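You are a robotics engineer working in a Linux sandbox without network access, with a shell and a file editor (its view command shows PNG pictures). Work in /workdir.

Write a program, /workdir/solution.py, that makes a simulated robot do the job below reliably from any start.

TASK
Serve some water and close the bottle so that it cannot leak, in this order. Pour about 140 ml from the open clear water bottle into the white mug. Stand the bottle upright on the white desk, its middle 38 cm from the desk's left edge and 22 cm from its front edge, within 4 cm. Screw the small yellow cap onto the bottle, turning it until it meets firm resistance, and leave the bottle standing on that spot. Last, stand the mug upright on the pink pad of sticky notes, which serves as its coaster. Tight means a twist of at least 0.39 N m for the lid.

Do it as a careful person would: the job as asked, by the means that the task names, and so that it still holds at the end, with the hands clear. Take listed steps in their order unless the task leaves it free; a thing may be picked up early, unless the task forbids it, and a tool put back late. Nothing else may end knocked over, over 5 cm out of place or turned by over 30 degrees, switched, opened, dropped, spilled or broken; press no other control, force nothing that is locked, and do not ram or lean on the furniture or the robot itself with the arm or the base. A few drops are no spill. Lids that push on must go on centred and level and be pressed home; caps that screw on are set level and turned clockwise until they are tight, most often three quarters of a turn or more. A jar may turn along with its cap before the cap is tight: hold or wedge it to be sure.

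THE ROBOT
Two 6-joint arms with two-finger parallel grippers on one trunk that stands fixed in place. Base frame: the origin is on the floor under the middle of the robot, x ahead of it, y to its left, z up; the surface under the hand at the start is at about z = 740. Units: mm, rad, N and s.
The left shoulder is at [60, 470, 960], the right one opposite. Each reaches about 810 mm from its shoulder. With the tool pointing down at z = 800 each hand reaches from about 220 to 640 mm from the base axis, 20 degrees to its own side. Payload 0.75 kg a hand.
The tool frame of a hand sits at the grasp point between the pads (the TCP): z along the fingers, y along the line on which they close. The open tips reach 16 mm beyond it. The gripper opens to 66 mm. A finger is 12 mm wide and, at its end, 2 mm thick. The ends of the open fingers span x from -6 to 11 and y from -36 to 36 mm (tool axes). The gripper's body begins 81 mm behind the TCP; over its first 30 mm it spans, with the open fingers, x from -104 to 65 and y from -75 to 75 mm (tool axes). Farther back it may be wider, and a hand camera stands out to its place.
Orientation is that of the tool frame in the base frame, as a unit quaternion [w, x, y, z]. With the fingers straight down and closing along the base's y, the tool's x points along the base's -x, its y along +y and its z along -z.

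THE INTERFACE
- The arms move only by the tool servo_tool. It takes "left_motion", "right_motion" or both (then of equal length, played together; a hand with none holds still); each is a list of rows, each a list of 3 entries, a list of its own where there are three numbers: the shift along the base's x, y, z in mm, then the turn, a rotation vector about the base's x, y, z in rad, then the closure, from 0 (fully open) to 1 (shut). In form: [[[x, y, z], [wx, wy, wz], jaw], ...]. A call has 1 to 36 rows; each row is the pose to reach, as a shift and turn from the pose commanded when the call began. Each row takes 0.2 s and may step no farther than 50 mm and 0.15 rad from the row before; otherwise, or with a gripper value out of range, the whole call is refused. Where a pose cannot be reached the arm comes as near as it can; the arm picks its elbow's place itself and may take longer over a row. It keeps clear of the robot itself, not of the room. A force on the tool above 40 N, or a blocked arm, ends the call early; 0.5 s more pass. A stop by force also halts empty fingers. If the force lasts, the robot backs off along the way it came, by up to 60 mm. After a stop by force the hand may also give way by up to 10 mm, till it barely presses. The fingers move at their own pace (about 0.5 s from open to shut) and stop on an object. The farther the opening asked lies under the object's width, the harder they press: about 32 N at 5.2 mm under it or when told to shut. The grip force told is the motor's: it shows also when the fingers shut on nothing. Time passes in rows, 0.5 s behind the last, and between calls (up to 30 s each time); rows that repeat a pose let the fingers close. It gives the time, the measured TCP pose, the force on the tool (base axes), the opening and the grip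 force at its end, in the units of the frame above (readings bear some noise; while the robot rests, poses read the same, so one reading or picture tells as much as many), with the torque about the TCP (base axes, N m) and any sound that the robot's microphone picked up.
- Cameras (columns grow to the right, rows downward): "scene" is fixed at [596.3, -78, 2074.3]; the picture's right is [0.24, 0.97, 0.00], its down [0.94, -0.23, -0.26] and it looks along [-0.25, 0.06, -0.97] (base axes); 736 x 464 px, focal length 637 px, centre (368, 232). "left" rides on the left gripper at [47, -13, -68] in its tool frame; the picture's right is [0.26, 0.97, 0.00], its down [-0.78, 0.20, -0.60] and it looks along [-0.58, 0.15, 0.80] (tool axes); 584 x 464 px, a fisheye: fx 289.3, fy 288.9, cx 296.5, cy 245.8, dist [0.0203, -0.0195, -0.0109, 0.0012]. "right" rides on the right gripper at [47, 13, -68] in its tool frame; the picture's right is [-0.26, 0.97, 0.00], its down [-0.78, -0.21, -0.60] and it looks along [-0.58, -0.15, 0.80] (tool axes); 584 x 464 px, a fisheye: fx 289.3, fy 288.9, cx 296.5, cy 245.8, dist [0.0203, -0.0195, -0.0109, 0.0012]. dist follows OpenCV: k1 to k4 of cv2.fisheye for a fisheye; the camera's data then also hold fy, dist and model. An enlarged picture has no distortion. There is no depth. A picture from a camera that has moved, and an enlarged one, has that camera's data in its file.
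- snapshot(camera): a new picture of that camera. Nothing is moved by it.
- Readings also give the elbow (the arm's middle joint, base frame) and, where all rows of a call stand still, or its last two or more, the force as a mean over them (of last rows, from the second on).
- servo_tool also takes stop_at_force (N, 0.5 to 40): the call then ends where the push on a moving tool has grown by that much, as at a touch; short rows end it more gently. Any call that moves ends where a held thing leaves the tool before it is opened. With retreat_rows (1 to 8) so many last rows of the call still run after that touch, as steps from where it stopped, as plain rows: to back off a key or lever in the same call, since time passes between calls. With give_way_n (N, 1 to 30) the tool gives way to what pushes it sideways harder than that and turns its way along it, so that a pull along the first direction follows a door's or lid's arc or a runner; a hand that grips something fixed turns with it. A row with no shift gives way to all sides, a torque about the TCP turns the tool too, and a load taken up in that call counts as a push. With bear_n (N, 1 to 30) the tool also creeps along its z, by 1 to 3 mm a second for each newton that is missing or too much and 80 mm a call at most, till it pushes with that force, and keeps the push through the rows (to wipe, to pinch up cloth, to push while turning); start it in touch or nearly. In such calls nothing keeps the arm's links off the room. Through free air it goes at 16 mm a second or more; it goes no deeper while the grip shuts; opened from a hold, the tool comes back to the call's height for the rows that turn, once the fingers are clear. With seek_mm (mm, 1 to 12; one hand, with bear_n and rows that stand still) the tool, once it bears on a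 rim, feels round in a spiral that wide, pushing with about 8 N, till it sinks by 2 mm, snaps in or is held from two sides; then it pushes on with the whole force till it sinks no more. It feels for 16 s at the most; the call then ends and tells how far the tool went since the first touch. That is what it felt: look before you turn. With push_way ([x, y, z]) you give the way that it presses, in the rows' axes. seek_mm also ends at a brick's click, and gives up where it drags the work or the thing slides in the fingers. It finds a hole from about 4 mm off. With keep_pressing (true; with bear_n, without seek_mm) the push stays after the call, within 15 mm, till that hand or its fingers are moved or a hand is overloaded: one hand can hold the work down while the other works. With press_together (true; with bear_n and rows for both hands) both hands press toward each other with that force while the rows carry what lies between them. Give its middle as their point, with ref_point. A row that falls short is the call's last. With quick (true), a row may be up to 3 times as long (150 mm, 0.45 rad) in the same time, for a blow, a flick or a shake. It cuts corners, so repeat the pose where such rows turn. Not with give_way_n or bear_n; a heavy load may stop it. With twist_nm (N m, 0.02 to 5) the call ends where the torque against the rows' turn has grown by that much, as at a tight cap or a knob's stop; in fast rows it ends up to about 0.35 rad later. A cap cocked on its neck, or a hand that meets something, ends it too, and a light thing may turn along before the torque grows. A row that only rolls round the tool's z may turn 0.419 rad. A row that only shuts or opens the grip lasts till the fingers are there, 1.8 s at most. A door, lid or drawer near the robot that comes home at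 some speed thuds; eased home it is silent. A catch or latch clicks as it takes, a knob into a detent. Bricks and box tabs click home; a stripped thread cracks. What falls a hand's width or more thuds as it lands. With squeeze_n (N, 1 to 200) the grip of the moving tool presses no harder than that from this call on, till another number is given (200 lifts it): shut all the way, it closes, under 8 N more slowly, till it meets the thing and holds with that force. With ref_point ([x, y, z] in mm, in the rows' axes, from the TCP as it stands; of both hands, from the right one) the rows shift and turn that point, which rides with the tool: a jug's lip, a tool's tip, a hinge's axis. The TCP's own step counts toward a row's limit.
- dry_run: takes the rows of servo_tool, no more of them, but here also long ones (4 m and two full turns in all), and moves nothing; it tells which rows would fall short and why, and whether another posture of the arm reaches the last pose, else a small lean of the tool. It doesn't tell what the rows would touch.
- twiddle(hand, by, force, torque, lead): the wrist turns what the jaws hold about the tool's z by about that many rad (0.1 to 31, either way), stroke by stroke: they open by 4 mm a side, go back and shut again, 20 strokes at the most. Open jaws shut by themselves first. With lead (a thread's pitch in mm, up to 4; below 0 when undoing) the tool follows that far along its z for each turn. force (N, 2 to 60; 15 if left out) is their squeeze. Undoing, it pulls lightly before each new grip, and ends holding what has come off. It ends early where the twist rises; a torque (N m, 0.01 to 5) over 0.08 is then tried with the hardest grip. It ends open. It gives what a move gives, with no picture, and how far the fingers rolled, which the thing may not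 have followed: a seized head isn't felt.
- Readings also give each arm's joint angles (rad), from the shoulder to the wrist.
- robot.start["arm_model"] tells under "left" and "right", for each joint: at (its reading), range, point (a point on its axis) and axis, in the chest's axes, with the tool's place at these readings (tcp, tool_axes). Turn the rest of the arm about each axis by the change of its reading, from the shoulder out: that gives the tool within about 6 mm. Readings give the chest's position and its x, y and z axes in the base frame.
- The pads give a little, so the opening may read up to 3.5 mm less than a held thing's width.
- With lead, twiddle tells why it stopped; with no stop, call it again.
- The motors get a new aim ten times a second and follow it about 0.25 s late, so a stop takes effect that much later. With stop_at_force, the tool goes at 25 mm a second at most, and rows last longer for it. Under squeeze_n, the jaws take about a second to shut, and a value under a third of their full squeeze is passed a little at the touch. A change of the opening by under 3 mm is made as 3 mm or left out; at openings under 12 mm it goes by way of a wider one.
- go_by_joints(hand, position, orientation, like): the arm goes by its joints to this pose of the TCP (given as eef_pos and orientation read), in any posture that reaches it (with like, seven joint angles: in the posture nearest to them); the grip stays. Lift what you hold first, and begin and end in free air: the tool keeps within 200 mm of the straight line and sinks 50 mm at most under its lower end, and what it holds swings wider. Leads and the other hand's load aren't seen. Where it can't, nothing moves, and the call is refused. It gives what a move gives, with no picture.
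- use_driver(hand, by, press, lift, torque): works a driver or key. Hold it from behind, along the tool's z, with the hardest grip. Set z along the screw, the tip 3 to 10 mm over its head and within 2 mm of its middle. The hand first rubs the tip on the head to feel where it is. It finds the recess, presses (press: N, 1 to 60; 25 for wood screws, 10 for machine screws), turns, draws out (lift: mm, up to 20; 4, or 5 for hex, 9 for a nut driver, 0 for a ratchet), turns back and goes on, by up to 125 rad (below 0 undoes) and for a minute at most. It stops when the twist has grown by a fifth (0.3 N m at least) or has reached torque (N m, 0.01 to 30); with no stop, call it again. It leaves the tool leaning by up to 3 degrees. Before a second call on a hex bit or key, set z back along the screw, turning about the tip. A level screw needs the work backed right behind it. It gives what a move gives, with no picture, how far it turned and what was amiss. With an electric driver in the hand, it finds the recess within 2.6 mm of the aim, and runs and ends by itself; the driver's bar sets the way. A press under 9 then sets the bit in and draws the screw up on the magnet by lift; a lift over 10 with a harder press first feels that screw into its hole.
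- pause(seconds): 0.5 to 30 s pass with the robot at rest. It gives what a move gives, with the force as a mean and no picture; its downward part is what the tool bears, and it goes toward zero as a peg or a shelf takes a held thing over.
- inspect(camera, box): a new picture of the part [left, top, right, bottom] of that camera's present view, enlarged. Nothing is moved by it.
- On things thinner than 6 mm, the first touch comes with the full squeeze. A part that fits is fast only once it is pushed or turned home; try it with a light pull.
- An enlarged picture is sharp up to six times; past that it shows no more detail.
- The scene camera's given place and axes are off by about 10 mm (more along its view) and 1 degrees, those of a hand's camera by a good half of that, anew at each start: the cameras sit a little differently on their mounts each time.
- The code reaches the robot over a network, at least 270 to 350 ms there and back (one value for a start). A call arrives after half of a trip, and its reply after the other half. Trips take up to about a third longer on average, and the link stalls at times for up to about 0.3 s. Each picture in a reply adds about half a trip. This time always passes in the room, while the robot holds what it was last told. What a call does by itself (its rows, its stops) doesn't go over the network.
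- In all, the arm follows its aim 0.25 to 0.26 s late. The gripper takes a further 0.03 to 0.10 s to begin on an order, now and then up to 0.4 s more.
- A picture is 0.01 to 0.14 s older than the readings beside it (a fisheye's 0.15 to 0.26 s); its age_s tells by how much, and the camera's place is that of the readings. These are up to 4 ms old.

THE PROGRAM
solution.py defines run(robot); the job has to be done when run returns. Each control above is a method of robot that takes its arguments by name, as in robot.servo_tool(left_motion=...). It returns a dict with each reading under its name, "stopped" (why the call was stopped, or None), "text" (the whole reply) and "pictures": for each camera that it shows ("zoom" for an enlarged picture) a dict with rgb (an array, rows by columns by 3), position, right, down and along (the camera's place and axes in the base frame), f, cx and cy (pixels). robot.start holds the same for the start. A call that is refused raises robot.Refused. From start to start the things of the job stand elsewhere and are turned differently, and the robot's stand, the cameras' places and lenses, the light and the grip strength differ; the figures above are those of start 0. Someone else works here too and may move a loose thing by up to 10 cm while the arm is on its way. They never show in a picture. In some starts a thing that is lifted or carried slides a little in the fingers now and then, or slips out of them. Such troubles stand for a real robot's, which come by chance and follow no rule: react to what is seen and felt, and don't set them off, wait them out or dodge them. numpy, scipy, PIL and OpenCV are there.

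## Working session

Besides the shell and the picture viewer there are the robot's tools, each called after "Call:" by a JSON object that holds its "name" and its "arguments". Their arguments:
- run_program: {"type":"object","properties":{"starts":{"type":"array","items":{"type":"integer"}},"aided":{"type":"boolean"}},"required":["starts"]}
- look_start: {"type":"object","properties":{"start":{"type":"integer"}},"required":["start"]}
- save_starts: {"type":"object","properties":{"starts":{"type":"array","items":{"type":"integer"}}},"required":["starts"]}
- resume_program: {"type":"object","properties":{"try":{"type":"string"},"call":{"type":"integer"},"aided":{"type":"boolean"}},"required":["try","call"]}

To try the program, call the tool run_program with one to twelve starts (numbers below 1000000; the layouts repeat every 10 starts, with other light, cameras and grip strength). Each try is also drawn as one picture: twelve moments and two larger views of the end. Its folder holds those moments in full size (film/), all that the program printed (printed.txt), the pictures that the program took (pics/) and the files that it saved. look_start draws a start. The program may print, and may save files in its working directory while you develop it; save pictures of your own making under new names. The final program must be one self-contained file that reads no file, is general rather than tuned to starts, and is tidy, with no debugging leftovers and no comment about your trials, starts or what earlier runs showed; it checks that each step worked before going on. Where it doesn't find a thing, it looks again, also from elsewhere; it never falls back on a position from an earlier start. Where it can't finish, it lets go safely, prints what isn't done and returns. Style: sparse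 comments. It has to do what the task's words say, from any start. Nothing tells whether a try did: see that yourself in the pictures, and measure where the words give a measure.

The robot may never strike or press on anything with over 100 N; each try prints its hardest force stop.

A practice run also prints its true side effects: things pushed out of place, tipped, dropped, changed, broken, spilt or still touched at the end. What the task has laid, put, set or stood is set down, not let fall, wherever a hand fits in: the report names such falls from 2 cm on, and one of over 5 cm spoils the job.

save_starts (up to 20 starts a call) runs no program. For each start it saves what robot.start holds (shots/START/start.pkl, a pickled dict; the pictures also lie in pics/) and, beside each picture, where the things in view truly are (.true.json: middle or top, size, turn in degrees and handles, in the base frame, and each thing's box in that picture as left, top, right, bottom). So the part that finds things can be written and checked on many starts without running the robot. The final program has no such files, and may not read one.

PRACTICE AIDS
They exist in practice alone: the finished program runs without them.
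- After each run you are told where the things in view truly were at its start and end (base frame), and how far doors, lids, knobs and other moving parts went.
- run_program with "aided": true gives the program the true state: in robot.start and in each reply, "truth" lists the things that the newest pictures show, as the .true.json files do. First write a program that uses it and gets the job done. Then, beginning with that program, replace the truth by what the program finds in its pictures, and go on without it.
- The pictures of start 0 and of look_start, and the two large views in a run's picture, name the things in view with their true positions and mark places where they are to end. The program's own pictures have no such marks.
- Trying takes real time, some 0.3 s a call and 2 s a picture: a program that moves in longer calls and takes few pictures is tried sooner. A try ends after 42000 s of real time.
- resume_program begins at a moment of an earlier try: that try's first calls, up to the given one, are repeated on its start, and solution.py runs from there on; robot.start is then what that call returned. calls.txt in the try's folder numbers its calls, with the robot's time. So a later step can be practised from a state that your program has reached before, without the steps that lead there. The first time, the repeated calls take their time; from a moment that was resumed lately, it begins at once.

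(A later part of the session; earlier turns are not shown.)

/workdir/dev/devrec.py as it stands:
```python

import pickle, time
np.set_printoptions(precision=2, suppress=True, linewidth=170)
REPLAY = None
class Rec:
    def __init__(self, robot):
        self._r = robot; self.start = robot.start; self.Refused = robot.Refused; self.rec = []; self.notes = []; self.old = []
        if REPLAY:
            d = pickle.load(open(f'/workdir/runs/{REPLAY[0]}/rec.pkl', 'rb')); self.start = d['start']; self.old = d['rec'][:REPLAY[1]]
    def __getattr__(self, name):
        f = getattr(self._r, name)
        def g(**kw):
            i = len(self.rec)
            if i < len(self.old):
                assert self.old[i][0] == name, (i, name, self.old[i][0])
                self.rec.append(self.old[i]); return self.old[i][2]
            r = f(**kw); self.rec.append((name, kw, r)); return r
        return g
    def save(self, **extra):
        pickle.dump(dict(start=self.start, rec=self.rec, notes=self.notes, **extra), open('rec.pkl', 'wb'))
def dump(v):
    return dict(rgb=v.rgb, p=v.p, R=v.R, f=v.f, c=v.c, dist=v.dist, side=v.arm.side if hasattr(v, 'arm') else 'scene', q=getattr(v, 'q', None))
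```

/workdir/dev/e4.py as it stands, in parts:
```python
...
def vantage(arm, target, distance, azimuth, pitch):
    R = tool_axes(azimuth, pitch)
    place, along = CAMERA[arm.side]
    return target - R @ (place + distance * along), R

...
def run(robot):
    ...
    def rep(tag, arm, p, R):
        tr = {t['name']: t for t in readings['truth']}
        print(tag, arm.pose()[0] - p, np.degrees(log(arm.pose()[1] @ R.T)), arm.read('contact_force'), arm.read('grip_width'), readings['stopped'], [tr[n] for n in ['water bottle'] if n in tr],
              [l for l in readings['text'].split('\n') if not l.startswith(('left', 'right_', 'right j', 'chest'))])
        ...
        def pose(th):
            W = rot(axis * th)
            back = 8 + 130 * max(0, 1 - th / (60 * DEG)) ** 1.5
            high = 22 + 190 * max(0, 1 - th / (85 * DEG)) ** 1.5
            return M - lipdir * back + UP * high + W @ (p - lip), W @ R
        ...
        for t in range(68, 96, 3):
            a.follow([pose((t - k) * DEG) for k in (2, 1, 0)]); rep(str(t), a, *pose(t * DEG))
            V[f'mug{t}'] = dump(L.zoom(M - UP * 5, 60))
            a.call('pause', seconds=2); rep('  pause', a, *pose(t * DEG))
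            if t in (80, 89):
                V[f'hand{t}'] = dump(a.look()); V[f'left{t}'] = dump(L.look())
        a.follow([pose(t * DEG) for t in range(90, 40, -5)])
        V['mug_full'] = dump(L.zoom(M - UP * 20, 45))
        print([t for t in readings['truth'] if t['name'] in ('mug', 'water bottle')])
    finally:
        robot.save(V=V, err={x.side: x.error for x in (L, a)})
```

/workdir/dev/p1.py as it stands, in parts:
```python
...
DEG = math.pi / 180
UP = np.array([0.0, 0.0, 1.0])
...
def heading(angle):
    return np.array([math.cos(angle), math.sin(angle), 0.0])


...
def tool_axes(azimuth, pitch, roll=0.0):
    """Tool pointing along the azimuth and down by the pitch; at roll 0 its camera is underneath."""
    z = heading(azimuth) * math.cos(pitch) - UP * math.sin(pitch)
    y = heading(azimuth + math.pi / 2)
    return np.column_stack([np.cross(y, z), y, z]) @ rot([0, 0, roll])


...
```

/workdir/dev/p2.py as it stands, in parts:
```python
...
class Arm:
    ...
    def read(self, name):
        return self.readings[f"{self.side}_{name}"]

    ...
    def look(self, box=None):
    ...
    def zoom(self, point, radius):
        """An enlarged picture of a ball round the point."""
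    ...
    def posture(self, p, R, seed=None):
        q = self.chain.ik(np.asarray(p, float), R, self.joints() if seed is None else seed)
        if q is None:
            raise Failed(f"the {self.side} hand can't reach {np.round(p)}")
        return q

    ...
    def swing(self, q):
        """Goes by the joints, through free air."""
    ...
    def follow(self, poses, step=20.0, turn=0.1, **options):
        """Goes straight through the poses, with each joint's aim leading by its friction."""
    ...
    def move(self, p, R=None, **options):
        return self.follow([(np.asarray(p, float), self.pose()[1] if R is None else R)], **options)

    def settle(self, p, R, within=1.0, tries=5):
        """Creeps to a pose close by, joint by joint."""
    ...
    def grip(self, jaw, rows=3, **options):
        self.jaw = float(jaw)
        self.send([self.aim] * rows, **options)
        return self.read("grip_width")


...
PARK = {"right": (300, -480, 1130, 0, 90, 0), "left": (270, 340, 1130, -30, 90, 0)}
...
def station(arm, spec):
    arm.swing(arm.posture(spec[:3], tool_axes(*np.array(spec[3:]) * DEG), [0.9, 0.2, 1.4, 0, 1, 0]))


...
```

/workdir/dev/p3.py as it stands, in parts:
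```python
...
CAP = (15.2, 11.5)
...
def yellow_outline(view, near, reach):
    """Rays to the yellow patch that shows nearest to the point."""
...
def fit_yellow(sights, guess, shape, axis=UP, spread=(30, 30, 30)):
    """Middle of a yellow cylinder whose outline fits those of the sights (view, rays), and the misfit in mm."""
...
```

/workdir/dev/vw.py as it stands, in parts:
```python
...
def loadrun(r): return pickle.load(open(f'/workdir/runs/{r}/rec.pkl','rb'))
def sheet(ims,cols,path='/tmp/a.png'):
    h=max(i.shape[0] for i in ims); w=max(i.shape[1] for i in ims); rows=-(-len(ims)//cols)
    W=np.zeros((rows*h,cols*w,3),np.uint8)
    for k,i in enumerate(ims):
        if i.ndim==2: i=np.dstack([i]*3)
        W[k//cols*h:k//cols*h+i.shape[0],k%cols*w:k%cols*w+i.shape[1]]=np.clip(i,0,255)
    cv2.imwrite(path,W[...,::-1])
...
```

Call:
{"name": "resume_program", "arguments": {"try": "runs/006_start0", "call": 57, "aided": true}}

```text
start 0: the program ran to its end; ended at 172 s after 57 calls; force stops 0; side effects: water bottle tipped; water bottle is still touched; picture: runs/007_start0/film.png
truly, at the start (base frame, mm): water bottle middle [574.0, -49.0, 846.0], turned 119.0 degrees; mug middle [430.0, 32.0, 787.0], turned -179.0 degrees; white desk top top [580.0, -550.0, 740.0], turned -90.0 degrees; sticky notes middle [283.0, 219.0, 745.0], turned 142.0 degrees; wax heater lid middle [346.0, -294.0, 847.0], turned -90.0 degrees; lid middle [300.0, -140.0, 746.0], turned -90.0 degrees; wax heater middle [346.0, -294.0, 783.0], turned -90.0 degrees; heater dial middle [312.0, -382.0, 786.0], turned to 0.0 degrees (shut 0.0, open 240.0); wax heater cord middle [431.0, -308.0, 747.0]
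truly, at the end (base frame, mm): water bottle middle [459.0, -74.0, 848.0], turned 125.0 degrees; mug middle [430.0, 32.0, 787.0], turned -179.0 degrees; white desk top top [580.0, -550.0, 740.0], turned -90.0 degrees; sticky notes middle [283.0, 219.0, 745.0], turned 142.0 degrees; screw middle [528.0, 55.0, 742.0], turned -83.0 degrees; screw middle [542.0, 51.0, 742.0], turned -100.0 degrees; screw middle [563.0, 48.0, 742.0], turned -95.0 degrees; screw middle [553.0, 60.0, 742.0], turned -88.0 degrees; lid middle [300.0, -140.0, 746.0], turned -90.0 degrees; screw middle [587.0, 45.0, 742.0], turned -70.0 degrees; screw middle [575.0, 57.0, 742.0], turned -80.0 degrees; mouse cord middle [630.0, -186.0, 752.0]; mouse middle [608.0, -226.0, 761.0], turned -82.0 degrees; wax heater plug middle [506.0, -297.0, 760.0], turned -72.0 degrees; wax heater lid middle [346.0, -294.0, 847.0], turned -90.0 degrees; round mouse mat middle [575.0, -273.0, 741.0], turned -90.0 degrees
truly, parts that move: heater dial turns from 0 (shut) to 240 (open) degrees: 0 at the start, 0 to 0 on the way, 0 at the end; carton flap turns from 0 (shut) to 170 (open) degrees: 26.9 at the start, 26.9 to 26.9 on the way, 26.9 at the end
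, 'tilt': 83, 'foot_top_z': [803.0, 908.0]}] ['time: 143.2']
  pause [-0.37  0.98  1.81] [ 0.23 -0.51  0.2 ] [1.2, 1.7, -11.2] 56.2 None [{'name': 'water bottle', 'centre': [460.0, -80.0, 855.0], 'size': [64.0, 64.0, 213.0], 'yaw': 169.0, 'tilt': 83, 'foot_top_z': [803.0, 908.0]}] ['time: 146.7']
86 [-0.28 -2.58 -1.46] [-0.33 -0.21 -0.38] [4.4, 10.4, -13.8] 56.2 None [{'name': 'water bottle', 'centre': [460.0, -84.0, 857.0], 'size': [64.0, 64.0, 213.0], 'yaw': 180.0, 'tilt': 86, 'foot_top_z': [811.0, 903.0]}] ['time: 148.4']
  pause [-0.28 -2.58 -1.36] [-0.4  -0.26 -0.43] [4.7, 9.4, -13.8] 56.2 None [{'name': 'water bottle', 'centre': [460.0, -84.0, 857.0], 'size': [64.0, 64.0, 213.0], 'yaw': -180.0, 'tilt': 86, 'foot_top_z': [811.0, 903.0]}] ['time: 151.9']
89 [-0.75 -0.1   0.85] [ 0.31 -0.44 -0.01] [6.9, 14.0, -16.5] 56.2 None [{'name': 'water bottle', 'centre': [460.0, -82.0, 865.0], 'size': [64.0, 64.0, 213.0], 'yaw': -171.0, 'tilt': 89, 'foot_top_z': [824.0, 907.0]}] ['time: 153.6']
  pause [-0.77 -0.39  0.94] [-0.21 -0.45 -0.07] [4.5, 6.3, -13.6] 56.2 None [{'name': 'water bottle', 'centre': [460.0, -82.0, 865.0], 'size': [64.0, 64.0, 213.0], 'yaw': -170.0, 'tilt': 89, 'foot_top_z': [824.0, 906.0]}] ['time: 157.1']
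92 [-0.06 -0.45  1.16] [-0.13 -0.38 -0.17] [0.8, -0.4, -11.4] 56.2 None [{'name': 'water bottle', 'centre': [460.0, -81.0, 871.0], 'size': [64.0, 64.0, 213.0], 'yaw': -160.0, 'tilt': 92, 'foot_top_z': [828.0, 915.0]}] ['time: 159.9']
  pause [ 0.13 -0.46  2.05] [-0.07 -0.44 -0.23] [0.1, 0.7, -10.7] 56.0 None [{'name': 'water bottle', 'centre': [460.0, -81.0, 872.0], 'size': [64.0, 64.0, 213.0], 'yaw': -160.0, 'tilt': 92, 'foot_top_z': [829.0, 916.0]}] ['time: 163.5']
95 [-0.56 -1.27  1.31] [-0.22 -0.49  0.04] [7.7, 14.6, -15.0] 56.0 None [{'name': 'water bottle', 'centre': [460.0, -81.0, 877.0], 'size': [64.0, 64.0, 213.0], 'yaw': -149.0, 'tilt': 95, 'foot_top_z': [828.0, 926.0]}] ['time: 165.2']
  pause [-0.56 -1.17  2.19] [-0.12 -0.61  0.04] [7.9, 14.7, -13.6] 56.0 None [{'name': 'water bottle', 'centre': [460.0, -81.0, 878.0], 'size': [64.0, 64.0, 213.0], 'yaw': -149.0, 'tilt': 95, 'foot_top_z': [829.0, 927.0]}] ['time: 168.6']
[{'name': 'water bottle', 'centre': [459.0, -74.0, 847.0], 'size': [64.0, 64.0, 213.0], 'yaw': 125.0, 'tilt': 45, 'foot_top_z': [744.0, 950.0]}, {'name': 'mug', 'centre': [430.0, 32.0, 787.0], 'size': [116.0, 78.0, 95.0], 'yaw': -179.0, 'tilt': 0, 'foot_top_z': [740.0, 835.0], 'handles': [[377.0, 31.0, 795.0]]}]
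```

```bash
cd /workdir; sed "s/'name': 'water bottle', //; s/'size': \[64.0, 64.0, 213.0\], //; s/'foot_top_z'//" runs/007_start0/printed.txt | head -28 | cut -c1-220; cd dev; python3 -c "
from vw import *
V=loadrun('007_start0')['V']
sheet([cv2.resize(V[k]['rgb'],(438,438),interpolation=cv2.INTER_AREA)[::-1,::-1] for k in ['mug_empty','mug71','mug77','mug80','mug83','mug86','mug89','mug92','mug95','mug_full']]+[cv2.resize(V[k]['rgb'],(438,348))[::-1,::-1] for k in ['down','hand89']],4)
"
```

```text
7073 0.6777887742117913 [array([ 1.48, -0.03, -0.19, -1.31,  0.21, -0.83,  0.21, -0.49,  0.22, -0.3 , -0.03,  0.33]), array([-0.68,  0.  , -0.27,  0.34,  1.03,  0.24,  2.01, -0.48,  0.1 , -1.64, -0.84,  1.36])]
look [ 0.27 -0.39  1.  ] [ 0.04 -0.25 -0.29] [1.1, 2.1, 6.6] 65.9 None [{'centre': [574.0, -49.0, 846.0], 'yaw': 119.0, 'tilt': 0, : [740.0, 953.0]}] ['time: 84.4']
look [ 1.26 -2.04 -1.18] [ 0.16  0.49 -0.5 ] [0.4, 3.3, 6.5] 65.9 None [{'centre': [574.0, -49.0, 846.0], 'yaw': 119.0, 'tilt': 0, : [740.0, 953.0]}] ['time: 87.4']
ring [569.2  -51.12 942.72] 0.348599982514572
around [ 1.01 -0.99  1.04] [-0.13  0.07 -0.15] [-12.6, -12.6, 4.5] 65.9 None [{'centre': [574.0, -49.0, 846.0], 'yaw': 119.0, 'tilt': 0, : [740.0, 953.0]}] ['time: 90.3']
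settle [-0.17 -0.45 -1.78] [-0.11  0.02  0.28] [6.1, 10.0, -2.0] 65.9 None [{'centre': [574.0, -49.0, 846.0], 'yaw': 119.0, 'tilt': 0, : [740.0, 953.0]}] ['time: 91.6']
settle [ 0.25 -1.92 -2.01] [-0.37  0.   -0.17] [-4.9, -4.8, -0.9] 65.9 None [{'centre': [574.0, -49.0, 846.0], 'yaw': 119.0, 'tilt': 0, : [740.0, 953.0]}] ['time: 93.0']
settle [ 0.32 -1.94 -1.89] [-0.33  0.26 -0.29] [-5.1, -5.8, -2.3] 65.9 None [{'centre': [574.0, -49.0, 846.0], 'yaw': 119.0, 'tilt': 0, : [740.0, 953.0]}] ['time: 94.2']
down [ 1.2  -1.62  2.58] [ 0.01 -0.34 -0.52] [-10.5, -12.9, 7.7] 65.9 None [{'centre': [574.0, -49.0, 846.0], 'yaw': 119.0, 'tilt': 0, : [740.0, 953.0]}] ['time: 97.3']
settle [ 0.03 -0.06  0.54] [-0.07  0.23 -0.12] [-1.0, -2.7, -1.9] 65.9 None [{'centre': [574.0, -49.0, 846.0], 'yaw': 119.0, 'tilt': 0, : [740.0, 953.0]}] ['time: 101.2']
grip [ 0.06  0.33 -0.51] [-0.16  0.49 -0.03] [-2.2, -3.9, 0.4] 56.0 None [{'centre': [574.0, -49.0, 846.0], 'yaw': 119.0, 'tilt': 0, : [740.0, 953.0]}] ['time: 104.1']
lift [ 0.61 -1.04 -2.44] [-0.24  0.37  0.01] [1.2, 2.0, -11.6] 56.0 None [{'centre': [575.0, -50.0, 934.0], 'yaw': 119.0, 'tilt': 0, : [827.0, 1040.0]}] ['time: 106.2']
65 [ 0.66 -1.23  2.16] [ 0.38 -0.33 -0.55] [-5.6, -13.1, 5.7] 56.2 None [{'centre': [459.0, -77.0, 843.0], 'yaw': 136.0, 'tilt': 65, : [762.0, 924.0]}] ['time: 114.4']
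68 [-0.4  -1.79 -0.02] [ 0.1  -0.4  -0.41] [0.4, 2.0, 2.3] 56.2 None [{'centre': [459.0, -79.0, 842.0], 'yaw': 139.0, 'tilt': 68, : [765.0, 918.0]}] ['time: 116.2']
  pause [-0.39 -1.68 -0.02] [-0.3  -0.43 -0.34] [1.2, 3.3, 1.1] 56.2 None [{'centre': [459.0, -79.0, 842.0], 'yaw': 140.0, 'tilt': 68, : [766.0, 918.0]}] ['time: 119.7']
71 [ 0.46 -0.26  2.12] [ 0.36 -0.3  -0.23] [-4.1, -6.3, 4.4] 56.2 None [{'centre': [460.0, -79.0, 845.0], 'yaw': 143.0, 'tilt': 71, : [773.0, 918.0]}] ['time: 121.4']
  pause [ 0.86 -0.17  2.43] [ 0.35 -0.53 -0.26] [-2.4, -3.4, 3.1] 56.2 None [{'centre': [461.0, -79.0, 846.0], 'yaw': 143.0, 'tilt': 71, : [773.0, 918.0]}] ['time: 124.9']
74 [-0.91 -2.14  0.12] [-0.12 -0.28 -0.32] [-0.4, -2.7, 3.5] 56.2 None [{'centre': [459.0, -82.0, 845.0], 'yaw': 149.0, 'tilt': 74, : [778.0, 912.0]}] ['time: 126.6']
  pause [-0.91 -2.14  0.12] [-0.29 -0.2  -0.36] [-1.1, -3.7, 4.6] 56.2 None [{'centre': [459.0, -82.0, 845.0], 'yaw': 149.0, 'tilt': 74, : [778.0, 912.0]}] ['time: 130.1']
77 [ 1.05 -0.17  1.29] [ 0.4  -0.29 -0.28] [-6.3, -10.5, 5.8] 56.2 None [{'centre': [461.0, -81.0, 848.0], 'yaw': 153.0, 'tilt': 77, : [786.0, 911.0]}] ['time: 131.8']
  pause [ 1.05 -0.17  1.29] [ 0.4  -0.29 -0.28] [-5.3, -11.2, 5.9] 56.2 None [{'centre': [461.0, -81.0, 848.0], 'yaw': 153.0, 'tilt': 77, : [786.0, 911.0]}] ['time: 135.2']
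80 [-0.03 -1.85 -0.13] [-0.34 -0.07 -0.32] [3.7, 7.2, -12.7] 56.2 None [{'centre': [460.0, -83.0, 850.0], 'yaw': 162.0, 'tilt': 80, : [793.0, 907.0]}] ['time: 136.9']
  pause [-0.03 -1.85 -0.03] [-0.34 -0.07 -0.32] [4.6, 6.5, -13.4] 56.2 None [{'centre': [460.0, -83.0, 850.0], 'yaw': 162.0, 'tilt': 80, : [793.0, 907.0]}] ['time: 140.3']
83 [-0.37  0.97  1.81] [ 0.22 -0.49 -0.03] [1.3, 1.6, -11.3] 56.2 None [{'centre': [460.0, -81.0, 855.0], 'yaw': 169.0, 'tilt': 83, : [803.0, 908.0]}] ['time: 143.2']
  pause [-0.37  0.98  1.81] [ 0.23 -0.51  0.2 ] [1.2, 1.7, -11.2] 56.2 None [{'centre': [460.0, -80.0, 855.0], 'yaw': 169.0, 'tilt': 83, : [803.0, 908.0]}] ['time: 146.7']
86 [-0.28 -2.58 -1.46] [-0.33 -0.21 -0.38] [4.4, 10.4, -13.8] 56.2 None [{'centre': [460.0, -84.0, 857.0], 'yaw': 180.0, 'tilt': 86, : [811.0, 903.0]}] ['time: 148.4']
  pause [-0.28 -2.58 -1.36] [-0.4  -0.26 -0.43] [4.7, 9.4, -13.8] 56.2 None [{'centre': [460.0, -84.0, 857.0], 'yaw': -180.0, 'tilt': 86, : [811.0, 903.0]}] ['time: 151.9']
89 [-0.75 -0.1   0.85] [ 0.31 -0.44 -0.01] [6.9, 14.0, -16.5] 56.2 None [{'centre': [460.0, -82.0, 865.0], 'yaw': -171.0, 'tilt': 89, : [824.0, 907.0]}] ['time: 153.6']
```

View /tmp/a.png

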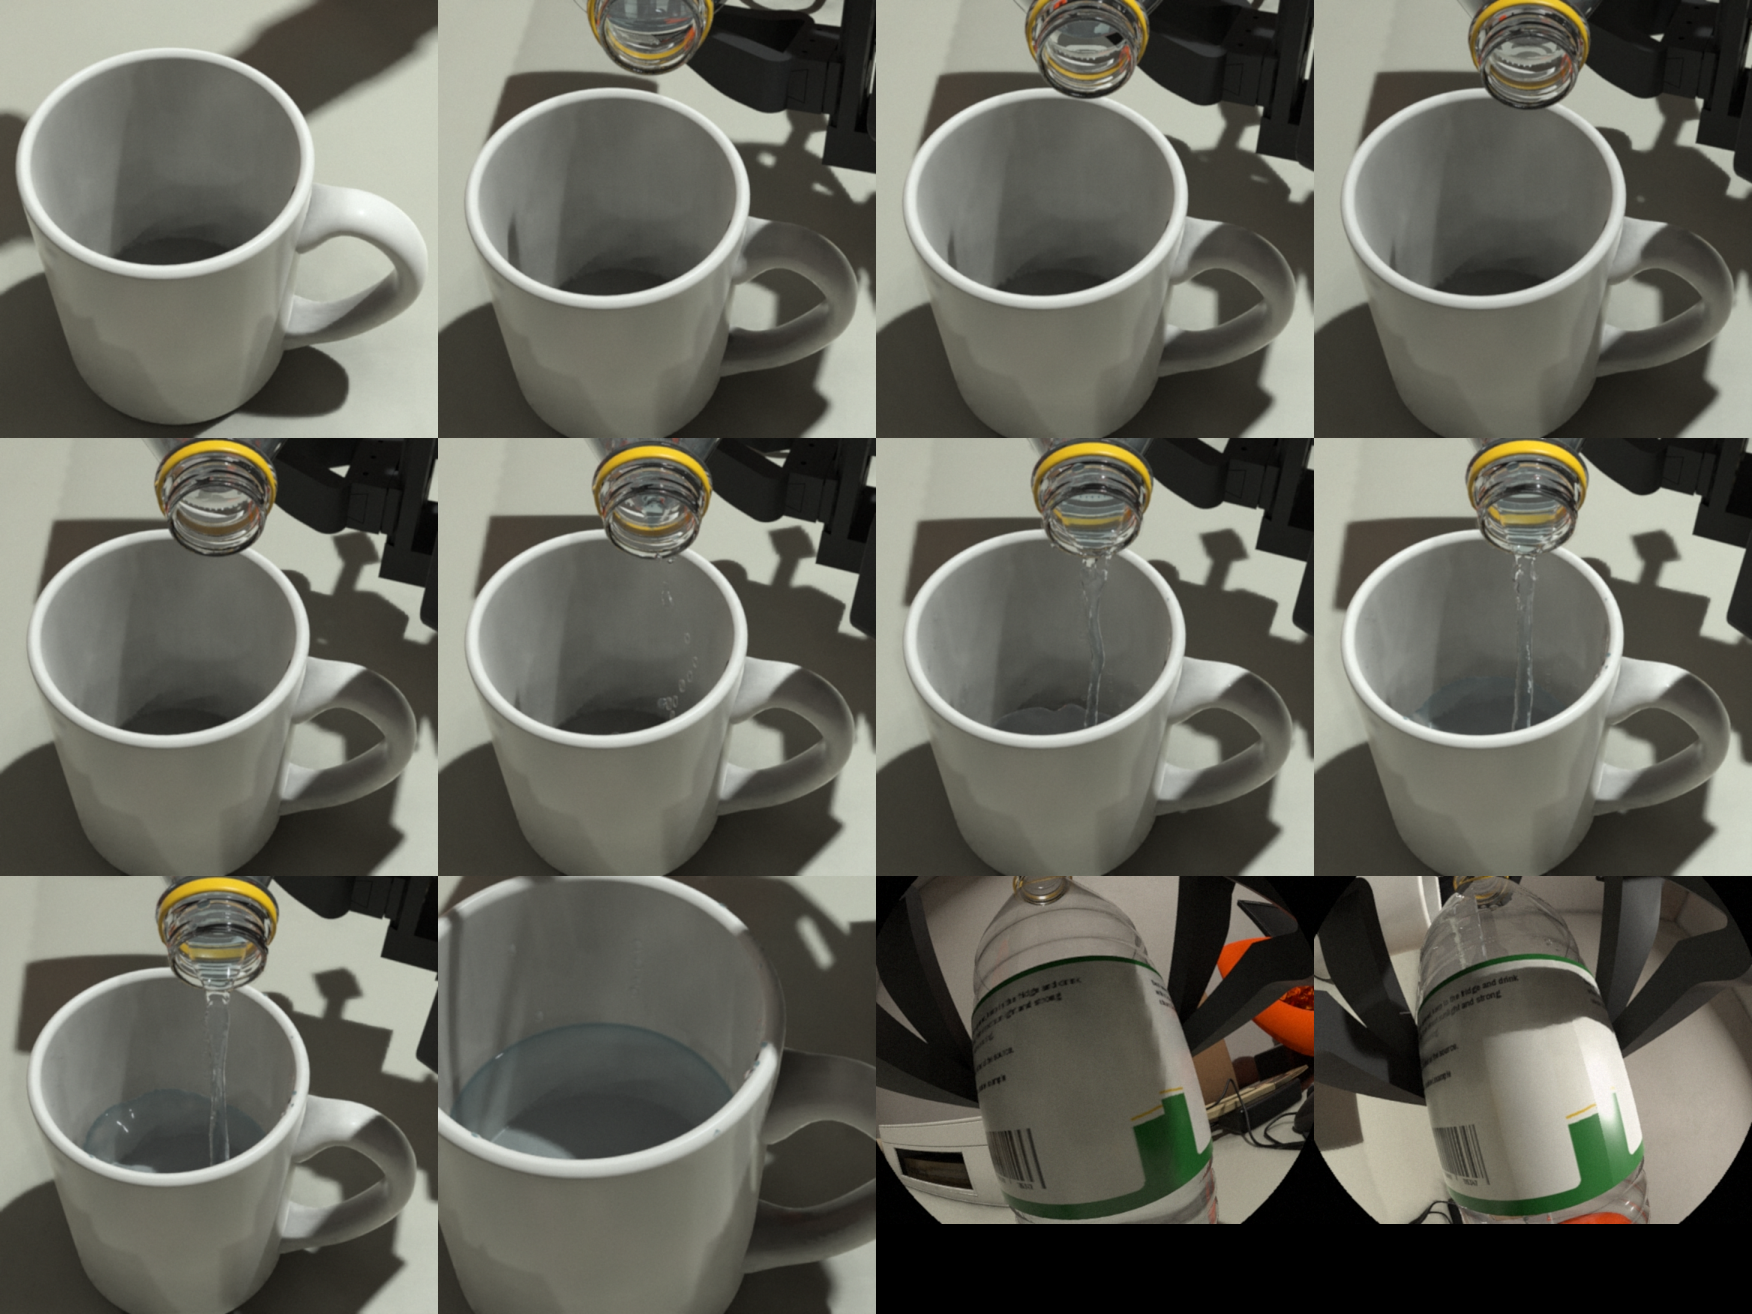

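```bash
cd /workdir; python3 - <<'E'
s=open('dev/e4.py').read()
s=s.replace("""        print([t for t in readings['truth'] if t['name'] in ('mug', 'water bottle')])
""","""        print('NEW', len(robot.rec))
        a.load = 0.14
        G = np.array([418., -80, desk]); 
        a.follow([pose(t * DEG) for t in range(40, -1, -10)] + [(G + (p - foot) + UP * 60, R), (G + (p - foot) + UP * 8, R)]); rep('over', a, G + (p - foot) + UP * 8, R)
        a.move(G + (p - foot) - UP * 1.5, R, step=3); rep('placed', a, G + (p - foot), R)
        a.load = 0
        a.grip(0, rows=4); rep('open', a, G + (p - foot), R)
        a.follow([(G + UP * 170, R), (G + UP * 170 - heading(az) * 80, R)], step=15); rep('away', a, G + UP * 170 - heading(az) * 80, R)
        a.move(G + UP * 300 - heading(az) * 80, R)
        station(a, PARK['right'])
        for k, (azl, pit, d) in enumerate([(-60, 90, 200), (-20, 90, 200), (-90, 90, 200), (-50, 112, 190), (-50, 70, 200), (-40, 125, 170)]):
            try:
                pl, Rl = vantage(L, M - UP * 25, d, azl * DEG, pit * DEG)
                L.move(pl, Rl)
                V[f'full{k}'] = dump(L.zoom(M - UP * 35, 65))
            except Failed as e:
                print(e)
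        L.move(L.pose()[0] + UP * 100 + [-50, 80, 0])
        station(L, PARK['left'])
        # cap
        C = np.r_[T['lid']['centre'][:2], desk + 6.5]
        Rc = tool_axes(60 * DEG, 90 * DEG)
        a.swing(a.posture(C + UP * 290, Rc, [.8, .3, 1.6, 0, 1.3, 0]))
        a.grip(0.25)
        a.move(C + UP * 70, Rc)
        v = a.zoom(C, 28); V['cap'] = dump(v)
        C, miss = fit_yellow([(v, yellow_outline(v, C, 30))], C, CAP, spread=(30, 30, .3)); print('cap', C, miss)
        pc = np.r_[C[:2], desk + 16 + 3]
        a.move(pc + UP * 15, Rc); a.settle(pc + UP * 15, Rc)
        a.move(pc, Rc, step=5); rep('atcap', a, pc, Rc)
        a.settle(pc, Rc); rep('atcap', a, pc, Rc)
        V['cap_open'] = dump(a.look())
        a.grip(1, rows=6, squeeze_n=15); rep('capgrip', a, pc, Rc)
        V['cap_held0'] = dump(a.zoom(C, 28))
        pc, Rc = a.pose()
        a.move(pc + UP * 260, Rc); rep('caplift', a, pc + UP * 260, Rc)
        V['cap_held'] = dump(a.zoom(C + UP * 260, 28))
        print([t for t in readings['truth'] if t['name'] in ('lid',)], C, pc)
        print('END', len(robot.rec))
""")
open('dev/e4.py','w').write(s)
E
cat dev/p1.py dev/p2.py dev/p3.py dev/devrec.py dev/e4.py | sed "s/^REPLAY = None/REPLAY = ('007_start0', 114)/" > solution.py; tail -2 runs/007_start0/calls.txt; wc -l runs/007_start0/calls.txt
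```

```text
113 171.7 s servo_tool
114 172.1 s inspect
114 runs/007_start0/calls.txt
```

Call:
{"name": "resume_program", "arguments": {"try": "runs/007_start0", "call": 114, "aided": true}}

```text
start 0: the program ran to its end; ended at 237 s after 30 calls; force stops 0; side effects: water bottle/cap is still touched; picture: runs/008_start0/film.png
truly, at the start (base frame, mm): water bottle middle [574.0, -49.0, 846.0], turned 119.0 degrees; mug middle [430.0, 32.0, 787.0], turned -179.0 degrees; white desk top top [580.0, -550.0, 740.0], turned -90.0 degrees; sticky notes middle [283.0, 219.0, 745.0], turned 142.0 degrees; wax heater lid middle [346.0, -294.0, 847.0], turned -90.0 degrees; lid middle [300.0, -140.0, 746.0], turned -90.0 degrees; wax heater middle [346.0, -294.0, 783.0], turned -90.0 degrees; heater dial middle [312.0, -382.0, 786.0], turned to 0.0 degrees (shut 0.0, open 240.0); wax heater cord middle [431.0, -308.0, 747.0]
truly, at the end (base frame, mm): water bottle middle [426.0, -79.0, 846.0], turned 118.0 degrees; mug middle [430.0, 32.0, 787.0], turned -179.0 degrees; white desk top top [580.0, -550.0, 740.0], turned -90.0 degrees; sticky notes middle [283.0, 219.0, 745.0], turned 142.0 degrees; lid middle [300.0, -140.0, 1006.0], turned -90.0 degrees; wax heater lid middle [346.0, -294.0, 847.0], turned -90.0 degrees; wax heater middle [346.0, -294.0, 783.0], turned -90.0 degrees; heater dial middle [312.0, -382.0, 786.0], turned to 0.0 degrees (shut 0.0, open 240.0); wax heater cord middle [431.0, -308.0, 747.0]; wax heater plug middle [506.0, -297.0, 760.0], turned -72.0 degrees; screw middle [528.0, 55.0, 742.0], turned -83.0 degrees; mouse middle [608.0, -226.0, 761.0], turned -82.0 degrees; round mouse mat middle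 [575.0, -273.0, 741.0], turned -90.0 degrees; screw middle [542.0, 51.0, 742.0], turned -100.0 degrees; screw middle [553.0, 60.0, 742.0], turned -88.0 degrees; screw middle [563.0, 48.0, 742.0], turned -95.0 degrees
truly, parts that move: heater dial turns from 0 (shut) to 240 (open) degrees: 0 at the start, 0 to 0 on the way, 0 at the end
'foot_top_z': [828.0, 926.0]}] ['time: 165.2']
  pause [-0.56 -1.17  2.19] [-0.12 -0.61  0.04] [7.9, 14.7, -13.6] 56.0 None [{'name': 'water bottle', 'centre': [460.0, -81.0, 878.0], 'size': [64.0, 64.0, 213.0], 'yaw': -149.0, 'tilt': 95, 'foot_top_z': [829.0, 927.0]}] ['time: 168.6']
NEW 114
over [-0.14  0.02  1.83] [ 0.26 -0.29 -0.09] [-4.5, -10.8, 6.8] 56.0 None [{'name': 'water bottle', 'centre': [423.0, -79.0, 857.0], 'size': [64.0, 64.0, 213.0], 'yaw': 119.0, 'tilt': 0, 'foot_top_z': [750.0, 963.0]}] ['time: 181.5']
placed [ 1.18 -0.48 -0.29] [ 0.34 -0.5  -0.28] [-5.9, -9.7, 7.8] 56.0 None [{'name': 'water bottle', 'centre': [424.0, -79.0, 847.0], 'size': [64.0, 64.0, 213.0], 'yaw': 118.0, 'tilt': 1, 'foot_top_z': [740.0, 954.0]}] ['time: 183.4']
open [ 1.18 -0.38 -0.29] [ 0.45 -0.59 -0.22] [-5.1, -8.1, 7.0] 65.9 None [{'name': 'water bottle', 'centre': [426.0, -79.0, 846.0], 'size': [64.0, 64.0, 213.0], 'yaw': 118.0, 'tilt': 0, 'foot_top_z': [740.0, 953.0]}] ['time: 185.4']
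away [ 1.03 -1.12 -0.97] [-0.15 -0.21  0.1 ] [5.2, 12.9, -9.6] 65.9 None [{'name': 'water bottle', 'centre': [426.0, -79.0, 846.0], 'size': [64.0, 64.0, 213.0], 'yaw': 118.0, 'tilt': 0, 'foot_top_z': [740.0, 953.0]}] ['time: 188.7']
the left hand can't reach [403.  55. 909.]
the left hand can't reach [400.  44. 888.]
cap [ 293.93 -140.74  750.82] 0.36490830106779115
atcap [-0.08 -1.   -0.26] [-0.23 -0.16 -0.09] [-3.8, -6.5, 5.9] 50.9 None [{'name': 'water bottle', 'centre': [426.0, -79.0, 846.0], 'size': [64.0, 64.0, 213.0], 'yaw': 118.0, 'tilt': 0, 'foot_top_z': [740.0, 953.0]}] ['time: 224.1']
atcap [-0.29  0.03 -0.19] [ 0.04 -0.13  0.24] [2.1, 2.9, -2.2] 50.9 None [{'name': 'water bottle', 'centre': [426.0, -79.0, 846.0], 'size': [64.0, 64.0, 213.0], 'yaw': 118.0, 'tilt': 0, 'foot_top_z': [740.0, 953.0]}] ['time: 227.9']
capgrip [-0.29  0.03 -0.19] [ 0.04 -0.13  0.24] [-1.7, -1.5, 0.0] 30.6 None [{'name': 'water bottle', 'centre': [426.0, -79.0, 846.0], 'size': [64.0, 64.0, 213.0], 'yaw': 118.0, 'tilt': 0, 'foot_top_z': [740.0, 953.0]}] ['time: 231.6']
caplift [ 0.13  0.02 -1.21] [-0.28  0.11 -0.02] [1.6, 1.3, -8.3] 30.6 None [{'name': 'water bottle', 'centre': [426.0, -79.0, 846.0], 'size': [64.0, 64.0, 213.0], 'yaw': 118.0, 'tilt': 0, 'foot_top_z': [740.0, 953.0]}] ['time: 235.9']
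[{'name': 'lid', 'centre': [300.0, -139.0, 1005.0], 'size': [32.0, 32.0, 13.0], 'yaw': -90.0, 'tilt': 0, 'foot_top_z': [998.0, 1011.0]}] [ 293.93 -140.74  750.82] [ 293.64 -140.71  763.14]
END 144
```

```bash
cd /workdir/dev; python3 -c "
from vw import *
V=loadrun('008_start0')['V']
sheet([V[k]['rgb'][::-1,::-1] for k in ['full0','full1','full2','full4','cap_open','cap_held']],3)
print([ (k,V[k]['p']) for k in V if k.startswith('full')])
"
```

```text
[('full0', array([347.18, 114.17, 968.16])), ('full1', array([311.94,  42.49, 969.  ])), ('full2', array([400.66, 146.88, 968.17])), ('full4', array([302.44, 136.65, 918.8 ]))]
```

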